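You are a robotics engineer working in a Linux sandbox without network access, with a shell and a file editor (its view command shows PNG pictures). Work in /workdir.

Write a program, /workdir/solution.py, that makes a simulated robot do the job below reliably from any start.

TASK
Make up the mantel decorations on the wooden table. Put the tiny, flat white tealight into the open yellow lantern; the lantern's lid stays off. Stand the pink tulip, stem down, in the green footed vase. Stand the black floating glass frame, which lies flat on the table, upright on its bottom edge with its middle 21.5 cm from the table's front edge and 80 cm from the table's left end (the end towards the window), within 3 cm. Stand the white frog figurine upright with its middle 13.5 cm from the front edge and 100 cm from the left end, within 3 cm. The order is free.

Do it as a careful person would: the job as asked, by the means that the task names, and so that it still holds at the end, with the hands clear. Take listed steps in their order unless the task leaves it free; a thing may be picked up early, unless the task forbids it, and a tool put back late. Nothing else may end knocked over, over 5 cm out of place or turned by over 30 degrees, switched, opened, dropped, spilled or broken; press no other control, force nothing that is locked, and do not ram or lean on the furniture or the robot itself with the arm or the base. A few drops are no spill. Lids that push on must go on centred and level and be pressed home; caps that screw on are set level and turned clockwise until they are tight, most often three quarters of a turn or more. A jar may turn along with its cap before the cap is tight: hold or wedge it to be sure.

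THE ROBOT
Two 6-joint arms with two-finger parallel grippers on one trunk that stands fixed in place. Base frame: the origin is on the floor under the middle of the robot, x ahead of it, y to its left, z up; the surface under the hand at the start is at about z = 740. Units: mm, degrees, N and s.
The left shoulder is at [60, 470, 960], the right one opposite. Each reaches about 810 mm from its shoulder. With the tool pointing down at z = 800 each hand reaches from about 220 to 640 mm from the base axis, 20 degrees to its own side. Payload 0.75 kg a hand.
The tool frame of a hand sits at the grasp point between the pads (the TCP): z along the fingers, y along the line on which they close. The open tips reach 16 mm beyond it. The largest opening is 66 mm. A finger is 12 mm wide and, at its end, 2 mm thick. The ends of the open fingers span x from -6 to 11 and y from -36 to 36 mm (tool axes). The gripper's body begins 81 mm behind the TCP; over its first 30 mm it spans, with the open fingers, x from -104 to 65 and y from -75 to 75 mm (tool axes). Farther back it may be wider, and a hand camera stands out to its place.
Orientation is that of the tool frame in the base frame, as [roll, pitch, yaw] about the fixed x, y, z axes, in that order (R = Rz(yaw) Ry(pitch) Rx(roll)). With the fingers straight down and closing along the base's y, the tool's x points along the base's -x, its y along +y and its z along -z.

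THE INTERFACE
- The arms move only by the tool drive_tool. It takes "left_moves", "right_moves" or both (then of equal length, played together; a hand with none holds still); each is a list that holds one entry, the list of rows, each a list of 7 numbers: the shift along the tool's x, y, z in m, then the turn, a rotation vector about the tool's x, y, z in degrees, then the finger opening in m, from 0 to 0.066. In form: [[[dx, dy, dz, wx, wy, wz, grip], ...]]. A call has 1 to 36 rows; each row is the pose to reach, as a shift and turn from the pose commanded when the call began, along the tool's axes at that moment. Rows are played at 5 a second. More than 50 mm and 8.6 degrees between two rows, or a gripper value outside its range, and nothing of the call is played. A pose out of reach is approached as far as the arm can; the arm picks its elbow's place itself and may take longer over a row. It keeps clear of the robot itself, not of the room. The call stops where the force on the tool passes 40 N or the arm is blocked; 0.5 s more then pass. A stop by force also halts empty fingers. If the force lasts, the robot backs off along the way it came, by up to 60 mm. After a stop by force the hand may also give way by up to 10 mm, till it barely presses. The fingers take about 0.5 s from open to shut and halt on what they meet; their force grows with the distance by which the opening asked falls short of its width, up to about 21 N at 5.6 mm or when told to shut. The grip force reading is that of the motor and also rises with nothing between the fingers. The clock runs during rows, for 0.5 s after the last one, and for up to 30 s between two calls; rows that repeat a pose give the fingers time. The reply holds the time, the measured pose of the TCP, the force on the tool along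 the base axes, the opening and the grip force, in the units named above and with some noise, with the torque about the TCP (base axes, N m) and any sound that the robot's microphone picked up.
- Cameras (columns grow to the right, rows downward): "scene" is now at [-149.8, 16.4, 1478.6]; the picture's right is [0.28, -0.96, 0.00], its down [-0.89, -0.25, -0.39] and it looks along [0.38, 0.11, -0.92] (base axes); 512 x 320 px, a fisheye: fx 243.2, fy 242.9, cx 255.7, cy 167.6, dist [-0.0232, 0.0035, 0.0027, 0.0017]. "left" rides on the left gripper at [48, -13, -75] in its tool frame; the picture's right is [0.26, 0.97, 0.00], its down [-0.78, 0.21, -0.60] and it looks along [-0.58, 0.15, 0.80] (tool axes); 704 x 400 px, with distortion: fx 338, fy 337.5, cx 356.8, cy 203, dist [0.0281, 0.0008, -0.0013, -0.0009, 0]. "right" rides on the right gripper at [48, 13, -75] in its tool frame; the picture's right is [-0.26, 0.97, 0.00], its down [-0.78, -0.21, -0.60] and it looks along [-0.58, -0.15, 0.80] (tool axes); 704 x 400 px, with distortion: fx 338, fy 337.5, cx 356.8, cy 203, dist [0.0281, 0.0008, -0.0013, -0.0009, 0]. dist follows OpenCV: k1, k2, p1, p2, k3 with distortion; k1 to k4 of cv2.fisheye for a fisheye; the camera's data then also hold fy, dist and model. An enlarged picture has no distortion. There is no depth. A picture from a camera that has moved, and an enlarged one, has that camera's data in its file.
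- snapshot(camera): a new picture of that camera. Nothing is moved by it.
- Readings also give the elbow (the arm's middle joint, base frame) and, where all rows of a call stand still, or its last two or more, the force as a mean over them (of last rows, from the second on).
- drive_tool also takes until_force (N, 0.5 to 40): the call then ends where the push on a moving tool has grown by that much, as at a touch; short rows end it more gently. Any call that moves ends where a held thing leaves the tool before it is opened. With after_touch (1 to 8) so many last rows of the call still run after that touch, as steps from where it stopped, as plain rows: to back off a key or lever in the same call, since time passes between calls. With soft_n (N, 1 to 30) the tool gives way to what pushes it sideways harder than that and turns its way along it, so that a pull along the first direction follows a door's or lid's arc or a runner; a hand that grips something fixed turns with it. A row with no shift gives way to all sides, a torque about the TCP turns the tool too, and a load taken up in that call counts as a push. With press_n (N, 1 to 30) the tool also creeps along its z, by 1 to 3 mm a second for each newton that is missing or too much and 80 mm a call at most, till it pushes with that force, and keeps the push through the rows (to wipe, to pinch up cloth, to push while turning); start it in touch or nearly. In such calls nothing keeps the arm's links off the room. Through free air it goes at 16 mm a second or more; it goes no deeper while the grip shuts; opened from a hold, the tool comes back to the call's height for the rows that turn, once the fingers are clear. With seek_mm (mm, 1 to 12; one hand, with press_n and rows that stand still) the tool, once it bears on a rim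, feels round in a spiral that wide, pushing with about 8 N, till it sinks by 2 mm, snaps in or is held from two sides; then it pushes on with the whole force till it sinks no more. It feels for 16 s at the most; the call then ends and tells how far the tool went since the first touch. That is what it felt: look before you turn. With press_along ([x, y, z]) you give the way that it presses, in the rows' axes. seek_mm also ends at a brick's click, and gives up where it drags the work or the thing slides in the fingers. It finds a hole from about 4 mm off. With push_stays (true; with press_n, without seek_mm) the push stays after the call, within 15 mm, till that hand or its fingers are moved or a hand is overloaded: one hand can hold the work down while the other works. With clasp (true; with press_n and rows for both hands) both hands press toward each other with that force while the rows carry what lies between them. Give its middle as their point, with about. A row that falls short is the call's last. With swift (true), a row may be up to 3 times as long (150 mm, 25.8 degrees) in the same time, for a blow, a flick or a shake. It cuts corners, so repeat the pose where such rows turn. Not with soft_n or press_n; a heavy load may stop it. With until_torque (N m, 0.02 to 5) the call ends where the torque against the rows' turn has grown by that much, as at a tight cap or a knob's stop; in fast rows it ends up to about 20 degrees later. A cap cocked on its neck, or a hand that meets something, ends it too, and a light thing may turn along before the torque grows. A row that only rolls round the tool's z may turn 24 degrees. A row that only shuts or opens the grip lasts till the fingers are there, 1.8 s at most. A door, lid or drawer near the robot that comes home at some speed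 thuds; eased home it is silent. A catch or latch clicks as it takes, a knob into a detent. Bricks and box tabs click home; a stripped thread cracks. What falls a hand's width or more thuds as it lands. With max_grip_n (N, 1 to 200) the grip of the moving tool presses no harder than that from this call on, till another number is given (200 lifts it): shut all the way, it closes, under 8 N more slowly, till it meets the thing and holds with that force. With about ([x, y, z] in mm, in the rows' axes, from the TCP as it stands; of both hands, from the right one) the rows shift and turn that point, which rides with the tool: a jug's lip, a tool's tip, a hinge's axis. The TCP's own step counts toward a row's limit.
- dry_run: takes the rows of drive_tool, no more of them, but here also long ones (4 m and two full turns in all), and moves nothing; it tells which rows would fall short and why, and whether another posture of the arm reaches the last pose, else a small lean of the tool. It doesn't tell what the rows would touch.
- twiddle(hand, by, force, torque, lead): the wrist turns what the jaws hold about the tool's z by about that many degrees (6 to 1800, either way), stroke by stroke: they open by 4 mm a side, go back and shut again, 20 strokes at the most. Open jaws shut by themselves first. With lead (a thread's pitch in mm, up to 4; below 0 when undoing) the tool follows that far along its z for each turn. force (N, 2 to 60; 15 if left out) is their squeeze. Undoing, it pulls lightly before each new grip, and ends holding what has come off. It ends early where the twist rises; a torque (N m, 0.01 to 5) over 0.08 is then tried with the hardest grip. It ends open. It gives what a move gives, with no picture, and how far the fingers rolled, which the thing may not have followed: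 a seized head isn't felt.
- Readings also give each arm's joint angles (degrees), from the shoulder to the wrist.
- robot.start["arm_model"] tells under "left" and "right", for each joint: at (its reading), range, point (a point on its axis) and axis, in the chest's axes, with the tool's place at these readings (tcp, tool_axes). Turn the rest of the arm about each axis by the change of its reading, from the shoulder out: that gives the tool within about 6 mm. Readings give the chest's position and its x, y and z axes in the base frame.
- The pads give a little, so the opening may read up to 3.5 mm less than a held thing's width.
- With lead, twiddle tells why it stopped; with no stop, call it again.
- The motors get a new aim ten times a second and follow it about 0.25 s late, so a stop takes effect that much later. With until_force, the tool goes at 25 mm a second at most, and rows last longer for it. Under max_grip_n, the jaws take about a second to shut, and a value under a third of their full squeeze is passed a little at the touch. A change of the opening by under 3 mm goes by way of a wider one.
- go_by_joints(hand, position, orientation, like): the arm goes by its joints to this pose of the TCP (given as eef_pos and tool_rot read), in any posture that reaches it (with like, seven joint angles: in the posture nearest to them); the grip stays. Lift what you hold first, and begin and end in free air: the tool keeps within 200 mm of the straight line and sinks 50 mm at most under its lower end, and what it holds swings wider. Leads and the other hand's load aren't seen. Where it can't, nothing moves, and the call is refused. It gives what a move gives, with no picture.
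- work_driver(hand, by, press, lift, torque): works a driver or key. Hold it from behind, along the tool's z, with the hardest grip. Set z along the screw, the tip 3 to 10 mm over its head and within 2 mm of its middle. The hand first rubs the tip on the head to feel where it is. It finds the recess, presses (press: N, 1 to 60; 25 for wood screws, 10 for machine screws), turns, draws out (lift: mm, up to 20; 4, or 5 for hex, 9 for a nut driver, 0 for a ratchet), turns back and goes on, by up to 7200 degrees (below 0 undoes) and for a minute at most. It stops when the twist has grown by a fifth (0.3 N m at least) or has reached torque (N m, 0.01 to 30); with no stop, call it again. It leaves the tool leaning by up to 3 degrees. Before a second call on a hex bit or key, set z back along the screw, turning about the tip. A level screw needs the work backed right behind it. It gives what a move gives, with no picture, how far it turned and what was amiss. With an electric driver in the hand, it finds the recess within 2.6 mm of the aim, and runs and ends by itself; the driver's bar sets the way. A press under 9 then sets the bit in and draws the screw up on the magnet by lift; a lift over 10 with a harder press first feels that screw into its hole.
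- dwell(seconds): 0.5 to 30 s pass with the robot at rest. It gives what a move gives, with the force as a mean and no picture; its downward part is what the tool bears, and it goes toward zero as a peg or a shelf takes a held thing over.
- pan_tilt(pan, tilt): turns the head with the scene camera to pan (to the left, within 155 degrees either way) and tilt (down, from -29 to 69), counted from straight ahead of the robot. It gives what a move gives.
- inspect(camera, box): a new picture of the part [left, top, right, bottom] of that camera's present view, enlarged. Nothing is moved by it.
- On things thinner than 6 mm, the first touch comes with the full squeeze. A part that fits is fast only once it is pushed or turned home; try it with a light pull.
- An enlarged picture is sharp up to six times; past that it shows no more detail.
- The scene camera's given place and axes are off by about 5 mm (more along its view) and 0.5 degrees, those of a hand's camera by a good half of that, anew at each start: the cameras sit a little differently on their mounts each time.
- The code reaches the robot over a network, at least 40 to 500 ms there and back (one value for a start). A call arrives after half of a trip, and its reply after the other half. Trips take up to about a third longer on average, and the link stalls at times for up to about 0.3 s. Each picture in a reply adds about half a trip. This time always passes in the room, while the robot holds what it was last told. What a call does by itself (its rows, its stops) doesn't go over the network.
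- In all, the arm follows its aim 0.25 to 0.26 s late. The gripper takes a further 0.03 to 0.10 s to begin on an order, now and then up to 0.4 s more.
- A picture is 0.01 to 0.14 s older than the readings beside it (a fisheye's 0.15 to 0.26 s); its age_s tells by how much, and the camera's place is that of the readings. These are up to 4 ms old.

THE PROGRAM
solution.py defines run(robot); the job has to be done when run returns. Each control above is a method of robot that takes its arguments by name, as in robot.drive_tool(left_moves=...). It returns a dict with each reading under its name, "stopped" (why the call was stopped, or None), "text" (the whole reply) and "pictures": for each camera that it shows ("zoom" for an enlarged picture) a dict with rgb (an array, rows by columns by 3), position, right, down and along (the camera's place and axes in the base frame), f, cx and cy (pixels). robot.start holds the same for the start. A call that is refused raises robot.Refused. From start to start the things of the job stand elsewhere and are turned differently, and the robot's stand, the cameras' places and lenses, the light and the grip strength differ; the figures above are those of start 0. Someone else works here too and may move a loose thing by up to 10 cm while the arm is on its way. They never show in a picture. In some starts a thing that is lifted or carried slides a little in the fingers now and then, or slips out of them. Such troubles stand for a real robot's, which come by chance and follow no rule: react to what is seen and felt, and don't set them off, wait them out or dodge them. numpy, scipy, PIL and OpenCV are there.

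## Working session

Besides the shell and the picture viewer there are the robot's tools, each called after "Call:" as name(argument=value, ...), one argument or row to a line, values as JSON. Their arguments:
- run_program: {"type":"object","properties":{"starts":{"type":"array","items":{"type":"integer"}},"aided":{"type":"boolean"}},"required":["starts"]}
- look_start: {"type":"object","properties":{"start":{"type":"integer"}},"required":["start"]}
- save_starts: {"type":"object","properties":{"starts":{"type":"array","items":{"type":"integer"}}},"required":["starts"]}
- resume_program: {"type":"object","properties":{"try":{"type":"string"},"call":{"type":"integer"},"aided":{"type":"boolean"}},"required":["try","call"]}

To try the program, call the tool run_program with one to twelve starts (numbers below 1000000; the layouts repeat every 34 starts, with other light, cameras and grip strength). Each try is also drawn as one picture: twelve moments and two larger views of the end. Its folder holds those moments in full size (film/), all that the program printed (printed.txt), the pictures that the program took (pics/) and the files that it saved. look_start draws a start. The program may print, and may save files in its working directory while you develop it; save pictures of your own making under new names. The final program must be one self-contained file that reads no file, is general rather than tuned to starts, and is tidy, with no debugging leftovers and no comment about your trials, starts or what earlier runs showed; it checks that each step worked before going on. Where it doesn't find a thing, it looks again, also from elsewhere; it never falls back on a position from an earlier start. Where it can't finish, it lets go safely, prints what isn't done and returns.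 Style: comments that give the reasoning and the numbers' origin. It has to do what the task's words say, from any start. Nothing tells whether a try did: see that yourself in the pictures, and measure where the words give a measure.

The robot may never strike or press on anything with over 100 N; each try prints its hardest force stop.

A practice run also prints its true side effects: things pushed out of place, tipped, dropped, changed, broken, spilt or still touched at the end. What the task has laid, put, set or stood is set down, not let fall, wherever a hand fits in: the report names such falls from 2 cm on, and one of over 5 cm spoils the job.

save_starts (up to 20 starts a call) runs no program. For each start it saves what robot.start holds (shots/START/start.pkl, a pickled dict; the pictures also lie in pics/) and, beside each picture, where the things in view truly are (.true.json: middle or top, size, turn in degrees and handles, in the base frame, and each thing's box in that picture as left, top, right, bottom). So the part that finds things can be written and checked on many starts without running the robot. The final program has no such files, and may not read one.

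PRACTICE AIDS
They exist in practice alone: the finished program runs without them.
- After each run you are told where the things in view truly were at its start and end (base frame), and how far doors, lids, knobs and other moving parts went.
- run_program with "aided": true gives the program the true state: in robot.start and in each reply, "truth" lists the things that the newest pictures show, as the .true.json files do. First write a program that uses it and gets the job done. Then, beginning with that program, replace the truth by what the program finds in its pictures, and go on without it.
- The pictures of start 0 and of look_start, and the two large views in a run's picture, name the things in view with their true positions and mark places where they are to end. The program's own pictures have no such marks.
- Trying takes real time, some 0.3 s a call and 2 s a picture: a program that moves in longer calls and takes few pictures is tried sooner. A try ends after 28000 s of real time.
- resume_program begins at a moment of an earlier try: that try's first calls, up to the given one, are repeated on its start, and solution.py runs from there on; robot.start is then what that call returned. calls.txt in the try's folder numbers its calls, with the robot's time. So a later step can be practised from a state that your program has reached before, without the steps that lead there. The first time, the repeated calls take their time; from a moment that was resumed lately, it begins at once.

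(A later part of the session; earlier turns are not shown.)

```bash
cd /workdir; cat src/a_core.py | sed -n 331,625p
```

```text
        """
        height = np.inf
        for beyond in (0, 4, 8, 12):
            self.move(pose.shifted(-beyond * UP), 25, learn=False)
            if self.tcp[2] < pose.position[2] + 1.5 or self.tcp[2] > height - 1.2:
                return
            height = self.tcp[2]

    def relax(self):
        """Neither press nor bear a load any more, so that the hand stays put when it opens."""
        self.drift = np.zeros(6)
        self.follow([self.q], learn=False)

    def set_grip(self, opening, squeeze=FULL_SQUEEZE):
        """Tell the fingers an opening in mm, and a force in N not to pass; return the width they stop at."""
        options = {"max_grip_n": squeeze} if squeeze != self.squeeze else {}
        self.grip, self.squeeze = float(np.clip(opening, 0, WIDE)), squeeze
        self._play([self.command] * (2 if squeeze == FULL_SQUEEZE else 8), **options)
        return self.width

    def rest(self, seconds=0.5):
        self._read(self.robot.dwell(seconds=seconds))


# ----------------------------------------------------------------- cameras

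class View:
    """A picture with its camera's place; `axes` has the rows right, down and along."""

    def __init__(self, picture):
        self.rgb = np.asarray(picture["rgb"])
        self.position = np.array(picture["position"], float)
        self.axes = np.array([picture["right"], picture["down"], picture["along"]], float)
        self.focal = np.array([picture["f"], picture.get("fy", picture["f"])], float)
        self.centre = np.array([picture["cx"], picture["cy"]], float)
        self.dist = picture.get("dist")
        self.fisheye = picture.get("model") == "fisheye"
        self.given = self.position, self.axes

    def _lens(self, xy):
        if self.dist is None:
            return xy
        k, r2 = self.dist, (xy ** 2).sum(1, keepdims=True)
        if self.fisheye:
            r = np.sqrt(r2) + 1e-9
            t = np.arctan(r)
            return xy / r * t * (1 + k[0] * t ** 2 + k[1] * t ** 4 + k[2] * t ** 6 + k[3] * t ** 8)
        skew = np.array([k[3], k[2]])
        return xy * (1 + k[0] * r2 + k[1] * r2 ** 2 + k[4] * r2 ** 3 + 2 * (xy @ skew)[:, None]) + r2 * skew

    def depth(self, points):
        return (np.atleast_2d(points) - self.position) @ self.axes[2]

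    def pixels(self, points):
        local = (np.atleast_2d(points) - self.position) @ self.axes.T
        xy = np.clip(local[:, :2] / np.maximum(local[:, 2:], 1.0), -4, 4)
        return self._lens(xy) * self.focal + self.centre

    def rays(self, pixels):
        seen = (np.atleast_2d(pixels) - self.centre) / self.focal
        xy = seen.copy()
        for _ in range(6):
            xy += seen - self._lens(xy)
        return np.c_[xy, np.ones(len(xy))] @ self.axes

    def on_level(self, pixels, z):
        return hit_level(self.position, self.rays(pixels), z)

    def shows(self, points, margin=2):
        uv = self.pixels(points)
        size = np.array(self.rgb.shape[1::-1])
        return np.all((uv >= margin) & (uv <= size - 1 - margin), axis=1) & (self.depth(points) > 10)


def hit_level(origin, rays, z):
    return origin + rays * ((z - origin[2]) / rays[:, 2])[:, None]


def sample(image, pixels):
    """Bilinear values of an image at pixels of shape (rows, columns, 2)."""
    return cv2.remap(image, pixels.astype(np.float32), None, cv2.INTER_LINEAR)


def place_hand_view(view, side, read, zero, mount):
    """True place and axes of a hand camera that was read at the joint angles `read`."""
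    tcp0, axes0 = forward(side, read)
    tcp, axes = forward(side, read + zero)
    position, camera = view.given
    return (tcp + axes @ (axes0.T @ (position - tcp0) + mount[:3]),
            camera @ axes0 @ (axes @ turn(mount[3:])).T)


def place_head_view(view, error):
    position, camera = view.given
    return position + error[:3], camera @ turn(error[3:]).T


# The table map is a top view at 1 mm a pixel: rows along x, columns along y. It covers
# all of the table that the hand cameras see.
MAP_ORIGIN = np.array([140.0, -950.0])
MAP_SHAPE = (720, 1900)


def top_view(view, origin=MAP_ORIGIN, shape=MAP_SHAPE, z=TABLE_Z):
    """The picture projected on a level plane, and where that is valid."""
    grid = np.mgrid[:shape[0], :shape[1]].reshape(2, -1).T + origin
    points = np.c_[grid, np.full(len(grid), z)]
    uv = view.pixels(points)
    valid = np.all((uv >= 2) & (uv <= np.array(view.rgb.shape[1::-1]) - 3), axis=1)
    return sample(view.rgb, uv.reshape(*shape, 2)), valid.reshape(shape)


def mosaic(tiles):
    """Head pictures joined on the table map, as one view straight down; black where none shows."""
    image = np.zeros((*MAP_SHAPE, 3), np.uint8)
    for tile in tiles:
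        part, inside = top_view(tile)
        image[inside] = np.maximum(part[inside], 1)
    position = np.mean([tile.position for tile in tiles], axis=0)
    cy, cx = position[:2] - MAP_ORIGIN
    return View({"rgb": image, "position": position, "right": (0, 1, 0), "down": (1, 0, 0), "along": -UP,
                 "f": position[2] - TABLE_Z, "cx": cx, "cy": cy})


def grain(image, valid):
    """Fine detail at even contrast, so that two cameras' pictures of the wood compare."""
    weight = valid.astype(np.float32)
    grey = np.log(image.astype(np.float32).mean(2) + 8) * weight
    fine, coarse = (cv2.GaussianBlur(grey, (0, 0), s) / (cv2.GaussianBlur(weight, (0, 0), s) + 1e-4)
                    for s in (0.9, 4))
    detail = (fine - coarse) * weight
    return detail / np.sqrt(cv2.GaussianBlur(detail ** 2, (0, 0), 6) + 0.008 ** 2)


def match_grain(view, table_grain, search, tolerance):
    """Pairs of table points, as a hand view and as the map place them; None if too few agree.

    Things that stand up from the table do not fit the plane's homography and drop out.
    """
    half = 16
    middle = view.on_level(view.centre, TABLE_Z)[0, :2] * 0.6 + view.position[:2] * 0.4
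    low = np.clip(np.round(middle - MAP_ORIGIN - 380), 0, np.array(MAP_SHAPE) - 100).astype(int)
    shape = tuple(np.minimum(760, np.array(MAP_SHAPE) - low))
    image, valid = top_view(view, MAP_ORIGIN + low, shape)
    lit = image.max(2) > 0.45 * np.median(image[valid].max(1)) if valid.any() else valid
    valid &= cv2.erode(lit.astype(np.uint8), np.ones((7, 7))) > 0   # leaves out the black fingers
    own = grain(image, valid)
    filled = cv2.blur(valid.astype(np.float32), (2 * half + 1,) * 2)
    pairs = []
    for i in range(half, shape[0] - half, 20):
        for j in range(half, shape[1] - half, 20):
            if filled[i, j] < 0.9:
                continue
            a, b = np.maximum(low + [i, j] - half - search, 0)
            c, d = low + [i, j] + half + search + 1
            score = cv2.matchTemplate(table_grain[a:c, b:d], own[i - half:i + half + 1, j - half:j + half + 1],
                                      cv2.TM_CCOEFF_NORMED)
            _, best, _, (v, u) = cv2.minMaxLoc(score)
            if best > 0.45 and 0 < u < score.shape[0] - 1 and 0 < v < score.shape[1] - 1:
                peak = [0.5 * (lo - hi) / (lo - 2 * best + hi - 1e-9)
                        for lo, hi in ((score[u - 1, v], score[u + 1, v]), (score[u, v - 1], score[u, v + 1]))]
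                pairs.append([low[0] + i, low[1] + j, a + u + half + peak[0], b + v + half + peak[1]])
    if len(pairs) < 25:
        return None
    pairs = np.array(pairs).reshape(-1, 2, 2) + MAP_ORIGIN
    agree = cv2.findHomography(pairs[:, 0], pairs[:, 1], cv2.RANSAC, tolerance, maxIters=4000)[1]
    if agree is None or agree.sum() < 25:
        return None
    pairs = pairs[agree.ravel() > 0]
    return np.concatenate([pairs, np.full((len(pairs), 2, 1), TABLE_Z)], axis=2)


class Eyes:
    """The three cameras, calibrated against each other and the arms on the table's wood grain.

    The hands lie degrees from where they are read, mostly through zero errors of the joints.
    A patch of grain seen by a hand camera and by the head camera must be one point of the
    table; from some hundred such points come the zero errors and the cameras' mounting errors.
    """

    def __init__(self, robot, arms):
        self.robot, self.arms = robot, arms
        self.error = np.zeros(6)   # the head camera's shift and turn, in base axes
        self.sightings = []
        robot.pan_tilt(pan=0, tilt=52)   # centres the table's front half; the head then stays put
        self.whole = View(robot.snapshot(camera="scene")["pictures"]["scene"])

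    def _enlarge(self, camera, whole, points, least):
        """An enlarged picture round some points, of a box that is at least 2 x `least` pixels wide."""
        uv = whole.pixels(points)
        size = np.array(whole.rgb.shape[1::-1])
        half = min(max(least, np.ptp(uv, axis=0).max() / 2 + 4), size.min() / 2 - 1)
        middle = np.clip((uv.min(0) + uv.max(0)) / 2, half, size - half)
        box = [int(v) for v in (*(middle - half), *(middle + half))]
        return View(self.robot.inspect(camera=camera, box=box)["pictures"]["zoom"])

    def zoom(self, points, least=50):
        """An enlarged head picture; 2 x 50 pixels give five times, which is 0.7 mm a pixel."""
        view = self._enlarge("scene", self.whole, points, least)
        view.position, view.axes = place_head_view(view, self.error)
        return view

    def hand(self, arm, points=None):
        """A hand camera's picture, or an enlarged one round some points."""
        def placed(view):
            view.position, view.axes = place_hand_view(view, arm.side, arm.read, arm.zero, arm.mount)
            return view

        view = placed(View(self.robot.snapshot(camera=arm.side)["pictures"][arm.side]))
        return view if points is None else placed(self._enlarge(arm.side, view, points, 50))

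    def survey(self):
        """Enlarged pictures of the whole table, and the map of its grain as the head is read."""
        self.tiles = [self.zoom([260, -800, TABLE_Z])] + self.scan()
        rgb = mosaic(self.tiles).rgb
        self.grain = grain(rgb, rgb.max(2) > 0)

    def scan(self):
        """Two rows of enlarged pictures along the table; each covers some 40 cm."""
        return [self.zoom([x, y, TABLE_Z]) for x in (660, 340) for y in (-520, 680, -220, 380, 80)]

    def sight(self, arm, view):
        """Match a hand view with the map and keep 50 of the pairs for the calibration."""
        probe = View.__new__(View)
        probe.__dict__.update(view.__dict__)
        # Six degrees are 50 mm on the table from the hands' height: search wide, then narrow.
        for search, tolerance in ((64, 4.0), (12, 2.0), (4, 1.5)):
            pairs = match_grain(probe, self.grain, search, tolerance)
            if pairs is None:
                return False
            position, axes = probe.position, probe.axes
            rays = (pairs[:, 0] - position) @ axes.T

            def misfit(x):
                seen = hit_level(position + x[:3], rays @ axes @ turn(x[3:]).T, TABLE_Z)
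                return np.r_[(seen - pairs[:, 1])[:, :2].ravel(), x / 20]

            x = least_squares(misfit, np.zeros(6), loss="soft_l1").x
            probe.position, probe.axes = position + x[:3], axes @ turn(x[3:]).T
        keep = np.linspace(0, len(pairs) - 1, min(50, len(pairs))).astype(int)
        self.sightings.append((arm, arm.read.copy(), view, rays[keep], pairs[keep, 1] - self.whole.given[0]))
        return True

    def calibrate(self):
        """Fit all errors to the sightings; return the misfit on the table in mm (rms).

        The spreads are the description's: head 5 mm and 0.5 degrees, hand cameras half of that,
        joints some degrees. Each sighting also gets 0.15 degrees of play in every joint.
        """
        sides = list(self.arms)
        spread = np.r_[5, 5, 7, [0.5] * 3, ([1, 1, 1, 2.5, 2.5, 2.5] + [2.5] * 3 + [0.25] * 3) * 2,
                       [0.15] * 6 * len(self.sightings)]
        x = np.zeros(len(spread))
        x[:30] = np.r_[self.error, np.concatenate([np.r_[self.arms[s].zero, self.arms[s].mount] for s in sides])]

        def misfit(sighting, v):
            arm, read, view, rays, head_rays = sighting
            position, axes = place_hand_view(view, arm.side, read, v[6:12] + v[18:], v[12:18])
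            by_head = hit_level(self.whole.given[0] + v[:3], head_rays @ turn(v[3:6]).T, TABLE_Z)
            return (hit_level(position, rays @ axes, TABLE_Z) - by_head)[:, :2].ravel()

        for _ in range(5):   # Gauss-Newton; a match is good to 0.5 mm, stray ones are played down
            normal, slope, errors = np.diag(spread ** -2.0), x / spread ** 2, []
            for n, sighting in enumerate(self.sightings):
                own = 6 + 12 * sides.index(sighting[0].side)
                used = np.r_[0:6, own:own + 12, 30 + 6 * n:36 + 6 * n]
                e = misfit(sighting, x[used])
                jacobian = np.array([misfit(sighting, x[used] + d) - e for d in np.eye(24) * 0.01]).T / 0.01
                weight = 4 / (1 + (e / max(0.7, 2 * np.median(np.abs(e)))) ** 2)
                normal[np.ix_(used, used)] += jacobian.T @ (jacobian * weight[:, None])
                slope[used] += jacobian.T @ (e * weight)
                errors.append(e)
            x -= np.linalg.solve(normal, slope)
        self.error = x[:6]
        for n, side in enumerate(sides):
            self.arms[side].zero, self.arms[side].mount = np.split(x[6 + 12 * n:18 + 12 * n], 2)
        for view in (self.whole, *self.tiles):
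            view.position, view.axes = place_head_view(view, self.error)
        for arm, read, view, *_ in self.sightings:
            view.position, view.axes = place_hand_view(view, arm.side, read, arm.zero, arm.mount)
        return float(np.sqrt(np.mean(np.concatenate(errors) ** 2)))


# Poses for the calibration: TCP, the fingers' lean from straight down (a rotation vector) and the
# turn about them. They vary every joint, and keep the hand 6 cm above the lantern (z = 955).
SIGHTS = {
    "left": [((330, 480, 1060), (0, 0, 0), 0), ((260, 420, 1040), (0, 25, 0), -70),
             ((400, 300, 1040), (25, 0, 0), 60), ((400, 60, 1050), (-20, -15, 0), -30),
             ((330, 120, 1040), (0, 10, 0), -130), ((330, 330, 1060), (-30, 0, 0), 30),
             ((300, 300, 1040), (0, -30, 0), 150)],
    "right": [((300, -480, 1000), (0, 0, 0), 0), ((260, -420, 960), (0, 25, 0), 70),
              ((380, -330, 1000), (-25, 0, 0), -60), ((400, -120, 1030), (20, -15, 0), 30),
              ((330, -160, 1020), (0, 10, 0), 130), ((330, -330, 1000), (30, 0, 0), -30),
              ((300, -300, 1000), (0, -30, 0), -150)],
}
```

```bash
cd /workdir; cat src/e_plans.py
```

```text
# The task's places: mm from the front edge and from the left end.
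FRAME_PLACE = (215, 800)
FROG_PLACE = (135, 1000)
BLOOM_OPENING = 44.0   # 7 mm on each side of the bloom
LEG_OPENING = 36.0     # and of the frog's knee


class NoRoom(Trouble):
    """No grasp leaves the hand enough room."""


class Pick(NamedTuple):
    """How to take a thing up."""

    side: str
    grasp: Pose      # of the tool, in the thing's frame
    opening: float   # to come in with
    way: Way
    merit: float


def sides_by_nearness(point):
    return sorted(MIRROR, key=lambda side: norm(shoulder(side) - point))


def choose_pick(scene, thing, opening, grasp_sets, placing, hope=ROOMY - 2):
    """The pick with the most room both for taking a thing and for what follows.

    `grasp_sets` holds (cost, grasps); the grasps of a set are alike for what follows.
    placing(pick) gives the merit of that, which is `hope` at best, or None.
    """
    best = None
    for rank, side in enumerate(sides_by_nearness(thing.pose.position)):
        mover = Mover(scene, side, opening, [thing])
        for cost, grasps in sorted(grasp_sets, key=lambda entry: entry[0]):
            cost += 4 * rank
            if best is not None and ROOMY - 2 + hope - cost <= best.merit:
                break
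            way = mover.best_way([(thing.pose @ grasp, 0) for grasp in grasps])
            if way is None or best is not None and way.merit + hope - cost <= best.merit:
                continue
            pick = Pick(side, thing.pose.inverse() @ way.pose, opening, way, way.merit - cost)
            merit = placing(pick)
            if merit is not None and (best is None or pick.merit + merit > best.merit):
                best = pick._replace(merit=pick.merit + merit)
    if best is None:
        raise NoRoom(f"no hand has room to take the {thing.name} to its place")
    return best


def cramped(scene, planner):
    """Whether a pick would leave less than 7 mm: the hand and the things are each known to 3 mm."""
    try:
        return planner(scene).way.gap < 7
    except NoRoom:
        return True


def pinch(tips, axes):
    """The tool's pose with its fingertips' middle at a point."""
    return Pose(np.asarray(tips, float) - FINGERTIP * axes[:, 2], axes)


def corner_dip(lean):
    """How far a leaning fingertip's corner reaches past its middle; it is 10 to 12 mm wide."""
    return 6 * abs(np.sin(np.radians(lean)))


def hiding(scene, tool):
    """The cost, up to 5 mm of gap, of a hand that reaches in from the head's side and so hides its load."""
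    return 20 * max(0, unit(tool.axes[:2, 2]) @ unit((tool.position - scene.eyes.whole.position)[:2]) - 0.75)


def tealight_grasps(lean):
    """With the tips 3 mm off the table."""
    return [pinch(UP * (3 + corner_dip(lean)), rot_z(yaw) @ rot_y(lean) @ DOWN) for yaw in range(0, 360, 15)]


def tealight_pick(scene):
    """From above. A lean at the pick is the lean at the lantern."""
    grasp_sets = [(0.12 * abs(lean), tealight_grasps(lean)) for lean in (0, 10, -10, 20, -20, 30, -30)]

    def placing(pick):
        way = tealight_drop(scene, pick.side, pick.grasp)
        return way and way.merit

    return choose_pick(scene, scene.tealight, 56, grasp_sets, placing)


def tealight_drop(scene, side, grasp):
    """The hand does not fit into the lantern: the tealight goes level, as deep as the fingers go."""
    rim = scene.lantern.pose.position + UP * LANTERN.height
    options = [(Pose(rim - UP * depth, rot_z(spin)) @ grasp, 0.45 * (25 - depth))
               for depth in (25, 15, 5) for spin in range(0, 360, 15)]
    return Mover(scene, side, 2 * TEALIGHT.radius + 6, (), scene.tealight, grasp).best_way(options)


def tulip_pick(scene):
    """By the bloom: the stem below the leaves goes deep into the vase, and between them fingers catch.

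    The tips go as far past the bloom's middle as the table allows, 11 mm at the most.
    """
    tulip = scene.tulip
    level = rot_z(heading(tulip.pose.axes[:, 0]))
    grasp_sets = []
    for along, lean, roll, flip in product((0, -7), (0, 10, -10, 20, -20, 30), (0, 8, -8, 15, -15), (0, 180)):
        pose = pinch(tulip.pose.apply([along, 0, 0]), level @ rot_x(roll) @ rot_y(-lean) @ rot_z(flip) @ DOWN)
        lowest = min(pose.apply(finger)[:, 2].min() for finger in both_fingers(FINGER[0], BLOOM_OPENING))
        past = min(11, (lowest - TABLE_Z - 1.5) / -pose.axes[2, 2])
        if past > 5.5:
            grasp_sets.append((0.1 * abs(lean) + 0.25 * abs(roll) - 0.3 * along,
                               [tulip.pose.inverse() @ backed_off(pose, -past)]))

    def placing(pick):
        if pick.side != sides_by_nearness(scene.vase.pose.position)[0]:   # the other hand is to watch
            return None
        way = tulip_insertion(scene, pick.side, pick.grasp)
        return way and way.merit

    return choose_pick(scene, tulip, BLOOM_OPENING, grasp_sets, placing)


def tulip_insertion(scene, side, grasp):
    """Straight down till the stem's end is 2 mm over the vase's floor, the leaves centred in the neck."""
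    floor = scene.vase.pose.position + UP * (VASE_FLOOR + 2)
    upright = Pose(np.array([0, 5, -STEM_END[0]]), rot_y(-90))
    releaser = Mover(scene, side, WIDE, [scene.tulip])
    options = []
    for spin in range(0, 360, 10):
        pose = Pose(floor, rot_z(spin)) @ upright @ grasp
        q = inverse(side, *pose, PARK)
        back = None if q is None else releaser.trace(q, [backed_off(pose, 70)])
        if back is not None and back[1] >= TIGHT:
            options.append((pose, max(0, ROOMY - back[1]) + hiding(scene, pose)))
    return Mover(scene, side, 30, [scene.vase], scene.tulip, grasp).best_way(options, [UP])


def laying(scene, thing, side, grasp, opening, spots):
    """The way down to the best of some (pose on the table, cost) for a held thing."""
    options = [(pose @ grasp, cost + hiding(scene, pose @ grasp) * (thing is scene.frog)) for pose, cost in spots]
    return Mover(scene, side, opening, (), thing, grasp).best_way(options)


def pick_to_lay(scene, thing, opening, grasp_sets, spots):
    def placing(pick):
        way = laying(scene, thing, pick.side, pick.grasp, opening, spots)
        return way and way.merit

    return choose_pick(scene, thing, opening, grasp_sets, placing)


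def anywhere(scene, thing, start):
    """Poses all over the free front of the table, for a thing that lies as at `start`."""
    lying = start.shifted(-at_height(start.position, TABLE_Z))
    yaws = [0] if thing.shape.is_round else range(0, 360, 30)
    poses = [Pose(scene.on_table(depth, from_left), rot_z(yaw)) @ lying
             for depth, from_left, yaw in product(range(40, 281, 40), range(100, 1400, 50), yaws)]
    return [pose for pose in poses if abs(scene.table.local(pose.apply(thing.shape.points))[:, 0] - 150).max() < 130]


def berths(scene, thing, start, side, grasps, poses=None):
    """Spots (pose, cost) where a thing that comes from `start` leaves room to spare for one of some grasps."""
    taker = Mover(scene, side, WIDE, [thing])
    spots = []
    for pose in anywhere(scene, thing, start) if poses is None else poses:
        if scene.room(pose.apply(thing.shape.points[::8]), thing).min() < ROOMY:
            continue
        postures = [inverse(side, *pose @ grasp, PARK) for grasp in grasps]
        room = max((min(taker.gaps(q)[0], 30) - posture_cost(q) for q in postures if q is not None), default=0)
        if room > 10:
            spots.append((pose, (30 - room) / 2 + 0.02 * norm(pose.position - start.position)))
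    return sorted(spots, key=lambda spot: spot[1])[:80]


def tealight_berths(scene, start):
    return berths(scene, scene.tealight, start, sides_by_nearness(scene.lantern.pose.position)[0],
                  tealight_grasps(0)[::3])


def tealight_side_pick(scene):
    """With the hand leaning far over, to fetch the tealight from between taller things."""
    grasp_sets = [(0.1 * abs(lean), tealight_grasps(lean)) for lean in (40, -40, 50, -50, 60, -60)]
    return pick_to_lay(scene, scene.tealight, 50, grasp_sets, tealight_berths(scene, scene.tealight.pose))


def tulip_berths(scene, start):
    level = Pose(start.position + 4 * UP, rot_z(heading(start.axes[:, 0])))
    grasps = [start.inverse() @ level @ Pose(np.zeros(3), rot_z(flip) @ DOWN) for flip in (0, 180)]
    return berths(scene, scene.tulip, start, sides_by_nearness(scene.vase.pose.position)[0], grasps)


def stem_pick(scene):
    """By the bare stem, to lay the tulip elsewhere. It lies so low that the tips go to the table."""
    tulip = scene.tulip
    level = rot_z(heading(tulip.pose.axes[:, 0]))
    grasp_sets = []
    for along in (-150, -170, -190, -210):   # the nearer to the bloom, the better it is balanced
        spot = tulip.pose.apply([along, np.interp(along, *np.array(STEM).T[:2]), 0])
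        for lean in (0, 15, -15, 30, 45):
            tips = at_height(spot, TABLE_Z + corner_dip(lean))
            grasp_sets.append((0.1 * abs(lean) + 0.08 * (-150 - along),
                               [tulip.pose.inverse() @ pinch(tips, level @ rot_y(-lean) @ rot_z(flip) @ DOWN)
                                for flip in (0, 180)]))
    return pick_to_lay(scene, tulip, 26, grasp_sets, tulip_berths(scene, tulip.pose))


def rail_grasps(rail, lean, aside=0):
    """A rail, by its angle from the top one, is pinched from the face's side with one fingertip 2 mm off the glass."""
    tips = (aside, FRAME.HALF[int(rail % 180 == 0)] - FRAME.RAIL / 2, FRAME.GLASS + 2 + corner_dip(lean))
    return [Pose(np.zeros(3), rot_z(rail)) @ pinch(tips, rot_y(lean) @ rot_z(flip) @ DOWN) for flip in (0, 180)]


def frame_pick(scene):
    grasp_sets = [(0.1 * abs(lean) + 0.15 * abs(aside), [grasp])
                  for lean, aside in product(range(-30, 31, 10), (0, 25, -25)) for grasp in rail_grasps(0, lean, aside)]
    return pick_to_carry(scene, scene.frame, 40, grasp_sets, frame_carry)


def frame_pull_pick(scene):
    """By any rail, to pull the lying frame to where its top rail can be taken."""
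    grasp_sets = [(0.1 * abs(lean), rail_grasps(rail, lean))
                  for rail, lean in product((0, 90, 180, 270), (0, 20, -20))]
    return pick_to_carry(scene, scene.frame, 40, grasp_sets, frame_pull)


class Carry(NamedTuple):
    """A low way for a held thing to just above its place, where it is to end, and the merit."""

    path: list
    goal: Pose
    merit: float


def best_carry(scene, side, thing, grasp, width, q, options):
    """The best of (the thing's poses on its way, its goal, cost)."""
    holder, releaser = Mover(scene, side, width, (), thing, grasp), Mover(scene, side, WIDE, [thing])
    best, hope = None, min(holder.gaps(q)[0], ROOMY) - 3
    for poses, goal, cost in sorted(options, key=lambda option: option[2]):
        if best is not None and hope - cost <= best.merit:
            break
        there = holder.trace(q, [pose @ grasp for pose in poses])
        if there is None or there[1] < TIGHT:
            continue
        away = releaser.trace(there[0][-1], [goal @ grasp, backed_off(goal @ grasp, 50)])
        if away is not None and away[1] >= TIGHT:
            merit = min(there[1], away[1], ROOMY) - cost - max(posture_cost(q) for q in there[0][::3])
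            if best is None or merit > best.merit:
                best = Carry(there[0], goal, merit)
    return best


def pick_to_carry(scene, thing, opening, grasp_sets, planner):
    def placing(pick):
        carry = planner(scene, pick.side, pick.grasp, pick.way.path[0], thing.pose)
        return carry and carry.merit

    room = np.clip(scene.room(thing.points(), thing).min(), TIGHT, ROOMY)   # no low way has more than its start
    return choose_pick(scene, thing, opening, grasp_sets, placing, room - 2)


def frame_pull(scene, side, grasp, q, start):
    """Straight away from the frame's middle, so that it trails behind the fingers, and not over the table's edge."""
    outwards = start.axes @ unit(grasp.position * [1, 1, 0])
    poses = [start.shifted(outwards * pull) for pull in range(20, 161, 10)]
    spots = berths(scene, scene.frame, start, side, rail_grasps(0, 0) + rail_grasps(0, 20),
                   [pose for pose in poses if scene.table.local(pose.position)[0] > FRAME.HALF[1] + 10])
    return best_carry(scene, side, scene.frame, grasp, FRAME.RAIL, q, [([pose], pose, cost) for pose, cost in spots])


def frame_carry(scene, side, grasp, q, start):
    """Raise the frame about its bottom edge, then take it to its place 6 mm above the table.

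    Held by one rail, the frame can hang but not stick out level, so its bottom edge stays on
    the table up to 60 degrees. It slides along its own length only: a sideways drag would turn
    it in the fingers. Sliding keeps the wrist, which ends 22 cm before it, clear of the robot;
    it goes with the cosine, so that the hand never has to reach farther than at the grasp.
    """
    place = scene.on_table(*FRAME_PLACE)
    across, top = start.axes[:, 0], start.axes[:, 1]
    edge = start.apply(-FRAME.HALF * [0, 1, 1])
    ahead = np.cross(UP, across)
    raised = angle_between(ahead, top)
    wanted = float(np.clip((place - edge) @ ahead + FRAME.HALF[2], 0, 200)) * (raised < 60)
    options = []
    for slide in {wanted, wanted * 0.6, wanted * 0.3}:
        rise = [start.turned(turn(across * (90 - raised) * t), edge)
                .shifted(ahead * slide * (1 - np.cos(t * np.pi / 2)) + UP * 6 * np.clip(3 * t - 2, 0, 1))
                for t in np.arange(1, 10) / 9]
        for swing in (0, 15, -15, 30, -30):
            goal = Pose(place, scene.table.axes @ rot_z(swing)) @ FRAME.STANDING
            for height, cost in ((6, 0), (130, 8)):   # the second passes over the frog
                over = [pose.shifted(UP * (TABLE_Z + FRAME.HALF[1] + height - pose.position[2]))
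                        for pose in (rise[-1], goal)]
                options.append((rise + over + [goal.shifted(UP * 6)], goal,
                                cost + 0.25 * abs(swing) + 0.03 * (wanted - slide)))
    return best_carry(scene, side, scene.frame, grasp, FRAME.RAIL, q, options)


def frog_spots(scene):
    """At its place, best facing the front and with room behind it in case it falls.

    It leans forwards by 3 degrees, which is the middle of the range that it settles from.
    """
    place = scene.on_table(*FROG_PLACE) + 2 * UP
    behind = skin(box((40, 130), (-50, 60), (25, 25)), 25)
    poses = {yaw: Pose(place, scene.table.axes @ rot_z(yaw) @ rot_y(-3)) for yaw in range(-180, 180, 15)}
    return [(pose, 0.04 * abs(yaw) + 0.2 * max(0, 25 - scene.room(pose.apply(behind), scene.frog).min()))
            for yaw, pose in poses.items()]


def low_carry(spots):
    """A planner that keeps the frog low over the table where the way is free, so that a slip does no harm."""
    def plan(scene, side, grasp, q, start):
        options = [([start.shifted(UP * height), goal.shifted(UP * height), goal.shifted(UP * 15)], goal,
                    cost + 0.08 * (height - 15)) for (goal, cost), height in product(spots, (15, 60, 130, 260))]
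        return best_carry(scene, side, scene.frog, grasp, 40, q, options)

    return plan


def frog_pick(scene):
    """By the round head, which is over its centre of mass; best from above, and from the face to the back."""
    grasp_sets = [(0.15 * abs(lean) + min(0.2 * abs(twist), 5),
                   [Pose(FROG_HEAD, rot_z(twist) @ rot_x(lean) @ rot_z(flip) @ DOWN)])
                  for lean in range(-60, 61, 15) for twist in (0, 20, -20, 90, 55, -55) for flip in (90, -90)]
    return pick_to_carry(scene, scene.frog, WIDE, grasp_sets, low_carry(frog_spots(scene)[::2]))


def lying_frog_grasps(pose, lean, twist=0):
    """By the sides of the head. The hand leans towards the crown, by what it will point down once that is up."""
    crownwards = Pose(pose.apply(FROG_HEAD), rot_z(heading(pose.axes[:, 2]) + twist))
    return [pose.inverse() @ crownwards @ Pose(np.zeros(3), rot_y(lean) @ rot_z(flip) @ DOWN) for flip in (0, 180)]


def frog_raising_pick(scene):
    grasp_sets = [(rank + 0.25 * abs(twist), [grasp]) for rank, lean in enumerate((45, 30, 60, 15, 0))
                  for twist in (0, 15, -15) for grasp in lying_frog_grasps(scene.frog.pose, lean, twist)]
    return pick_to_lay(scene, scene.frog, WIDE, grasp_sets, frog_spots(scene))


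def frog_berths(scene, start):
    """Where there is room to stand it up. A turn costs, as the hand has to make it close to the table."""
    spots = berths(scene, scene.frog, start, sides_by_nearness(start.position)[0], lying_frog_grasps(start, 15))
    return [(pose, cost + 0.03 * norm(turn_vector(pose.axes @ start.axes.T))) for pose, cost in spots][:30]


def frog_leg_pick(scene):
    """By the folded leg, which is on top when the frog lies on its back, to pull it out of a tight spot."""
    pose = scene.frog.pose
    level = rot_z(heading(pose.axes[:, 2]) + 90)
    fingers = np.concatenate(both_fingers(FINGER_SKIN, LEG_OPENING))
    grasp_sets = []
    for spot, lean, roll, flip in product(FROG_LEG, range(-45, 46, 15), (0, 15, -15, 30, -30), (0, 180)):
        grasp = pose.inverse() @ backed_off(pinch(pose.apply(spot), level @ rot_x(roll) @ rot_y(lean) @ rot_z(flip) @ DOWN), -9)
        if FROG.distance(grasp.apply(fingers)).min() > 1.5:
            grasp_sets.append((0.1 * abs(lean) + 0.2 * abs(roll), [grasp]))
    return pick_to_carry(scene, scene.frog, LEG_OPENING, grasp_sets, low_carry(frog_berths(scene, pose)))


def viewpoint(scene, side, eye, point):
    """The way to where the hand camera is at `eye` and sees a point.

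    It sees from 5 to 66 degrees off the fingers, and past their tips from 35 degrees on.
    """
    sight = point - eye
    aim = rot_z(heading(sight)) @ rot_y(angle_between(sight, UP))
    options = [(Pose(eye, aim @ rot_z(roll) @ rot_y(off)) @ Pose(-HAND_CAMERA), 0.1 * (48 - off))
               for off in (48, 30, 15) for roll in range(0, 360, 30)]
    return Mover(scene, side, WIDE).best_way(options, [UP])
```

```bash
cd /workdir; cat src/f_job.py
```

```text
# --------------------------------------------------------------------- job

# The tealight comes before the tall tulip, and the frame lies on the frog's place.
STEPS = ("the tealight into the lantern", "the tulip into the vase", "the frame upright at its place",
         "the frog at its place")


def get_ready(robot):
    """Park the arms, then calibrate them and the cameras on the table's grain."""
    arms = {side: Arm(robot, side) for side in MIRROR}
    for arm in arms.values():
        arm.anchor()
        arm.follow(joint_line(arm.q, PARK))
    eyes = Eyes(robot, arms)
    eyes.survey()
    for side, arm in arms.items():
        matched = 0
        for tcp, lean, spin in SIGHTS[side]:
            arm.follow(joint_line(arm.q, inverse(side, np.array(tcp, float), turn(lean) @ rot_z(spin) @ DOWN, arm.q)))
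            matched += eyes.sight(arm, eyes.hand(arm))
        arm.follow(joint_line(arm.q, PARK))
        if matched < 3:   # fewer do not tell six zero errors from the camera's mounting
            raise Trouble(f"the {side} hand camera could not be calibrated")
    if eyes.calibrate() > 3:
        raise Trouble("the cameras do not agree about the table")
    return eyes


class Hold:
    """A thing in a hand."""

    def __init__(self, scene, arm, thing, opening):
        self.scene, self.arm, self.thing, self.opening = scene, arm, thing, opening
        self.width, self.source = arm.width, thing.pose
        self.grasp = thing.pose.inverse() @ arm.pose
        thing.resting, arm.trail = False, [arm.q]

    def mover(self, spared=()):
        return Mover(self.scene, self.arm.side, self.width + 6, spared, self.thing, self.grasp)

    @property
    def lost(self):
        return self.arm.width < self.width / 2 - 1

    def follow(self):
        """Check that the thing is still there, and bring its pose up to date."""
        if self.lost:
            raise Trouble(f"the {self.thing.name} has slipped out of the fingers")
        self.thing.pose = self.arm.pose @ self.grasp.inverse()


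class Job:
    """The four steps, each with its check, and the moves they are made of."""

    def __init__(self, eyes):
        self.arms, self.scene = eyes.arms, Scene(eyes)
        self.hold = None
        self.worked = False   # whether a hand was at work in this round
        self.finished = set()

    # Moving

    def leave(self, arm, mover):
        """Get out into open air."""
        if mover.gaps(arm.q)[1] < 30:
            arm.follow(mover.best_out(arm.q).path, 80)

    def go(self, arm, mover, goal):
        """Through open air to some joint angles."""
        self.leave(arm, mover)
        arm.follow(mover.route(arm.q, goal), 120 if self.hold else 150)
        if np.abs(arm.q - goal).max() > 10:   # rows are tool poses: the wrist may have gone the other way round
            arm.anchor(goal)
        if np.abs(arm.q - goal).max() > 10:
            raise Trouble(f"the {arm.side} arm did not take the planned posture")

    def park(self, but=None):
        for arm in self.arms.values():
            if arm is not but and np.abs(arm.q - PARK).max() > 6:
                self.go(arm, Mover(self.scene, arm.side, arm.width), PARK)

    def come_in(self, arm, mover, way, target, halt, look):
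        """Go along a way to its pose, with a look at its start and `halt` steps before its end.

        The way moves along with the target. Returns False where a look calls for a new plan:
        the target was moved, or something else has come too near.
        """
        planned, known, here = target.pose, set(self.scene.known()), len(way.path) - 1
        aim = np.zeros(3) if target.shape is TULIP else planned.local(way.pose.position)   # the tulip may roll
        for stop in sorted({min(halt, here), 0} - {here} | {0}, reverse=True):
            if not look() or not known <= set(self.scene.known()):
                return False
            change = (Pose(target.pose.apply(aim), turn_on_table(target.shape, planned, target.pose))
                      @ Pose(-planned.apply(aim)))
            poses = [change @ Pose(*forward(arm.side, q)) for q in way.path[here::-1]]
            ahead = mover.trace(arm.q, poses)
            if ahead is None or ahead[1] < min(way.gap, 8) - 3 or norm(poses[0].position - arm.tcp) > 12:
                return False
            last = max(stop, 1)   # the last step may end in a touch, and is not learnt from
            arm.follow(mover.trace(arm.q, poses[:max(here - last, 0) + 1])[0], 70)
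            arm.move(poses[max(here - last, 0)], 40, within=1.2)
            here = stop
        arm.move(poses[-1], 30, learn=False)
        return True

    # Finding

    def find(self, *things):
        """Make sure of some things' places: by a close look, a look over the table, then from above."""
        scene = self.scene
        for thing in things:
            if thing.pose is not None:
                scene.look_round(thing.pose.position, radius=1)
        if all(thing.pose is not None and thing.seen for thing in things):
            return
        self.park()
        scene.look_everywhere()
        for thing in things:
            spots = [scene.on_table(150, from_left) for from_left in range(250, 1500, 200)]
            if thing.pose is not None:
                spots = [thing.pose.position] + sorted(spots, key=lambda spot: norm(spot - thing.pose.position))
            for spot in spots:
                look = None if thing.seen else self.look_down(spot)
                for other in scene.things if look else ():
                    if other is thing or other.pose is None:
                        scene.update(other, [look])
            if not thing.seen:
                raise Trouble(f"the {thing.name} is not to be seen")

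    def post(self, side, eye, point):
        """Put a hand camera at `eye`, facing a point; return its arm, or None if it cannot get there."""
        arm, way = self.arms[side], viewpoint(self.scene, side, eye, point)
        if way is None:
            return None
        self.go(arm, Mover(self.scene, side, WIDE), way.path[-1])
        arm.set_grip(WIDE)
        return arm

    def look_down(self, point):
        """A hand camera's look from 15 cm above the lantern's height; None if no hand gets there."""
        for side in sides_by_nearness(point):
            self.park(but=self.arms[side])
            arm = self.post(side, at_height(point, TABLE_Z + LANTERN.height + 150), point)
            if arm is not None:
                return self.scene.by_hand(arm)
        return None

    def watch_vase(self):
        """Post the far hand high on its own side, where it looks across the head's line of sight."""
        side = sides_by_nearness(self.scene.vase.pose.position)[1]
        watcher = self.post(side, shoulder(side) + [420, 150 * MIRROR[side], 200],
                            self.scene.vase.pose.position + UP * 300)
        if watcher is None:
            raise Trouble("no hand can watch the vase")
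        return watcher

    # Taking and letting go

    def take(self, thing, planner, widths, *others):
        """Take a thing up, with a grip of a width within `widths`; `others` are needed for its plan."""
        scene = self.scene
        stance = thing.pose and nearest_rest(thing).axes[2]
        for _ in range(5):
            self.find(thing, *others)
            if stance is not None and thing is not scene.tulip and angle_between(stance, thing.pose.axes[2]) > 45:
                raise Trouble(f"the {thing.name} has tipped over")
            pick = planner(scene)
            arm, mover = self.arms[pick.side], Mover(scene, pick.side, pick.opening, [thing])
            self.park(but=arm)
            self.go(arm, Mover(scene, pick.side, max(arm.width, pick.opening)), pick.way.path[-1])
            arm.set_grip(pick.opening)

            def look():
                scene.look_round(arm.tcp, arm)
                return thing.pose is not None

            if self.come_in(arm, mover, pick.way, thing, 3, look):
                break
        else:
            raise Trouble(f"the {thing.name} could not be approached")
        if not widths[0] <= arm.set_grip(0) <= widths[1]:
            width = arm.width
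            self.open(arm, pick.opening)
            raise Trouble(f"the fingers closed to {width:.0f} mm: that is not the {thing.name}")
        self.hold = Hold(scene, arm, thing, pick.opening)
        return self.hold

    def open(self, arm, opening):
        """Ease the grip first, so that the thing settles between the fingers, then open."""
        if arm.grip == 0:
            arm.set_grip(arm.width + 5)
            arm.rest()
        for _ in range(3):
            if arm.set_grip(max(opening, arm.grip)) > opening - 4:
                return
        raise Trouble(f"the {arm.side} fingers do not open")

    def release(self, opening, back, resting=True):
        """Let the held thing go and draw the fingers back along themselves."""
        hold, self.hold = self.hold, None
        hold.thing.pose, hold.thing.resting = hold.arm.pose @ hold.grasp.inverse(), resting
        if resting:
            hold.thing.pose = nearest_rest(hold.thing)
        pose = hold.arm.pose
        if not hold.lost:   # opening would knock over what has slipped out
            hold.arm.relax()
            self.open(hold.arm, opening)
        hold.arm.move(backed_off(pose, back), 40, learn=False)

    def bring(self, vessel, planner, halt, look, spared=()):
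        """Bring the held thing into a vessel, with new plans while the looks call for them."""
        hold = self.hold
        for _ in range(5):
            if vessel.pose is None:
                self.scene.look_everywhere()
            way = vessel.pose and planner(self.scene, hold.arm.side, hold.grasp)
            if way is None:
                break
            self.go(hold.arm, hold.mover(), way.path[-1])
            if self.come_in(hold.arm, hold.mover(spared), way, vessel, halt, look):
                hold.follow()
                return way
        raise Trouble(f"the {hold.thing.name} could not be brought to the {vessel.name}")

    def hover(self, spots):
        """Take the held thing through open air to just above the best of some spots; return that spot."""
        hold, arm = self.hold, self.hold.arm
        way = laying(self.scene, hold.thing, arm.side, hold.grasp, hold.opening, spots)
        if way is None:
            raise Trouble(f"there is no room to set the {hold.thing.name} down")
        self.go(arm, hold.mover(), way.path[-1])
        hold.follow()
        arm.follow(way.path[:0:-1], 70)
        arm.move(Pose(*forward(arm.side, way.path[1])), 40, within=1.5)
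        return way.pose @ hold.grasp.inverse()

    def carry(self, planner):
        """Take the held thing low over the table to just above its goal; return that goal."""
        hold, arm = self.hold, self.hold.arm
        carry = planner(self.scene, arm.side, hold.grasp, arm.q, hold.source)
        if carry is None:
            raise Trouble(f"the way for the {hold.thing.name} is blocked")
        arm.follow(carry.path, 60)
        return carry.goal

    def set_down(self, goal, opening, press=3):
        """Aim `press` mm too low, so that the thing touches before it is let go."""
        hold = self.hold
        hold.follow()
        hold.arm.lower((goal @ hold.grasp).shifted(-press * UP))
        self.release(opening, 50)

    def recover(self):
        """After trouble: put back what is still held, the way it came, and get the hands clear."""
        hold = self.hold
        if hold is not None:
            hold.arm.rest()
            try:
                if not hold.lost:
                    hold.arm.follow(hold.arm.trail[::-1], 80, learn=False)
                    hold.arm.balks.append(hold.arm.q)   # this grasp led nowhere
            finally:
                self.release(hold.opening, STEP)
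        self.park()
        self.scene.look_everywhere()

    # The steps

    def put_tealight(self):
        """Where the hand has no room over it, the tealight is first fetched out from the side."""
        scene = self.scene
        self.find(scene.tealight, scene.lantern)
        if cramped(scene, tealight_pick):
            with suppress(NoRoom):
                hold = self.take(scene.tealight, tealight_side_pick, (32, 42), scene.lantern)
                self.set_down(self.hover(tealight_berths(scene, hold.source)), hold.opening, press=0)
                self.park()
        hold = self.take(scene.tealight, tealight_pick, (32, 42), scene.lantern)
        arm = hold.arm

        def look():
            hold.follow()
            scene.look_round(arm.tcp, arm, radius=150)
            return scene.lantern.pose is not None

        way = self.bring(scene.lantern, tealight_drop, 3, look)
        self.hold, scene.tealight.pose = None, scene.lantern.pose
        self.open(arm, hold.width + 5)
        arm.follow(way.path[1:], 70)

    def tealight_done(self):
        scene = self.scene
        if scene.tealight.resting and scene.tealight.pose is not None:
            return False
        self.find(scene.lantern)
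        look = self.look_down(scene.lantern.pose.position)
        done = look is not None and scene.tealight_in_lantern(look)
        scene.tealight.resting, scene.tealight.pose = not done, scene.lantern.pose if done else None
        return done

    def look_at_tulip(self, watcher):
        """Measure the held tulip and what is under it; False if it hangs otherwise than was planned."""
        scene, hold = self.scene, self.hold
        hold.follow()
        scene.look_round(hold.arm.tcp, radius=150)
        seen = scene.held_tulip(watcher)
        if seen is None:
            raise Trouble("the tulip is not seen in the fingers")
        # The neck leaves 22 mm round the stem, and half of that may be used up.
        if norm(seen.apply(STEM_END) - scene.tulip.pose.apply(STEM_END)) > 11:
            scene.tulip.pose, hold.grasp = seen, seen.inverse() @ hold.arm.pose
            return False
        return scene.vase.pose is not None

    def put_tulip(self):
        """Where the hand has no room at the bloom, the tulip is first laid aside by its stem."""
        scene = self.scene
        self.find(scene.tulip, scene.vase)
        if cramped(scene, tulip_pick):
            with suppress(NoRoom):
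                hold = self.take(scene.tulip, stem_pick, (0, 8), scene.vase)
                # The tips stay off the table as they open.
                self.set_down(self.hover(tulip_berths(scene, hold.source)), hold.opening, press=-4)
                self.park()
        self.take(scene.tulip, tulip_pick, (10, 36), scene.vase)
        over_rim = int((VASE.height - VASE_FLOOR) / STEP) + 2
        watcher = self.watch_vase()
        self.bring(scene.vase, tulip_insertion, over_rim, lambda: self.look_at_tulip(watcher), [scene.vase])
        self.release(WIDE, 70, resting=False)

    def tulip_done(self):
        scene = self.scene
        if scene.tulip.resting and scene.tulip.pose is not None:
            return False
        self.park(but=self.arms[sides_by_nearness(scene.vase.pose.position)[1]])
        self.find(scene.vase)
        done = scene.tulip_in_vase(self.watch_vase())
        scene.tulip.resting, scene.tulip.pose = not done, scene.tulip.pose if done else None
        return done

    def stands_at(self, thing, place, upright):
        """Within 18 mm: that leaves 12 of the task's 30 for the errors of the table's edges and the fit."""
        self.park()
        self.find(thing)
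        return thing.pose.axes[2, upright] > 0.9 and norm((thing.pose.position - self.scene.on_table(*place))[:2]) < 18

    def put_frame(self):
        """A frame whose top rail is out of reach, or too close to something, is first pulled clear."""
        if cramped(self.scene, frame_pick):
            with suppress(NoRoom):
                hold = self.take(self.scene.frame, frame_pull_pick, (12, 23))
                self.set_down(self.carry(frame_pull), hold.opening, press=0)
                self.park()
        self.take(self.scene.frame, frame_pick, (12, 23))
        self.set_down(self.carry(frame_carry), WIDE)

    def frame_done(self):
        return self.stands_at(self.scene.frame, FRAME_PLACE, 1)

    def look_at_frog(self):
        """Measure the held frog if it can be seen; return by how many degrees it has turned in the fingers."""
        hold, frog = self.hold, self.scene.frog
        hold.follow()
        before = frog.pose
        frog.pose = self.scene.held_frog(hold.arm) or before
        hold.grasp = frog.pose.inverse() @ hold.arm.pose
        return norm(turn_vector(frog.pose.axes @ before.axes.T))

    def stand_frog(self, goal):
        """Set the frog down so that it does not rock over backwards as it settles from its forward lean.

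        A finger behind its head lets it down gently. Fingers beside the head do not, so they loosen
        to 1 N and slide down the head: that presses it flat, and their friction takes up the swing.
        """
        hold, arm = self.hold, self.hold.arm
        arm.move(goal.shifted(10 * UP) @ hold.grasp, 40)
        hold.follow()
        arm.lower(goal.shifted(-4 * UP) @ hold.grasp)
        if abs(hold.grasp.axes[0, 1]) < 0.45:
            arm.set_grip(0, squeeze=1)
            arm.move(arm.pose.shifted(-9 * UP), 12, learn=False)
        self.release(WIDE, 50)

    def put_frog(self):
        """A frog that has tipped over is stood up on the way, after a pull to where there is room for that."""
        scene, frog = self.scene, self.scene.frog
        if not stands(frog.pose) and cramped(scene, frog_raising_pick):
            with suppress(NoRoom):
                hold = self.take(frog, frog_leg_pick, (9, 30))
                # It swings about the leg, so that its body is on the table before the hand is down.
                self.set_down(self.carry(low_carry(frog_berths(scene, hold.source))), hold.opening, press=-9)
                self.park()
        if stands(frog.pose):
            self.take(frog, frog_pick, (28, 50))
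            goal = self.carry(low_carry(frog_spots(scene)[::2]))
        else:
            arm = self.take(frog, frog_raising_pick, (28, 50)).arm
            arm.move(backed_off(arm.pose, STEP), 40)
            self.look_at_frog()   # it rolls as the fingers close
            goal = self.hover(frog_spots(scene))
        if self.look_at_frog() > 12:   # more is not made good so close to the table
            goal = self.hover(frog_spots(scene))
            self.look_at_frog()
        self.stand_frog(goal)

    def frog_done(self):
        return self.stands_at(self.scene.frog, FROG_PLACE, 2)

    def work(self):
        """Go over the steps until one round finds them all done."""
        steps = [(self.tealight_done, self.put_tealight), (self.tulip_done, self.put_tulip),
                 (self.frame_done, self.put_frame), (self.frog_done, self.put_frog)]
        self.scene.look_everywhere()
        for tries in (4, 3, 2, 0):
            self.worked = False
            for name, step in zip(STEPS, steps):
                self.see_to(name, *step, tries)
            if not self.worked:
                break
        self.park()

    def see_to(self, name, done, do, tries):
        """Do a step until its check passes, that many times at the most."""
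        self.finished.discard(name)
        for attempt in range(tries + 1):
            try:
                if done():
                    self.finished.add(name)
                    return
                if attempt < tries:
                    self.worked = True
                    do()
            except Trouble as trouble:
                print(f"Putting {name}: {trouble}.")
                self.worked = True
                self.recover()


def run(robot):
    job = None
    try:
        job = Job(get_ready(robot))
        job.work()
    except (Trouble, robot.Refused) as trouble:
        print(f"Stopping: {trouble}.")
    left = [name for name in STEPS if job is None or name not in job.finished]
    print("Not done: putting " + "; ".join(left) + "." if left else "All four decorations are in place.")
```

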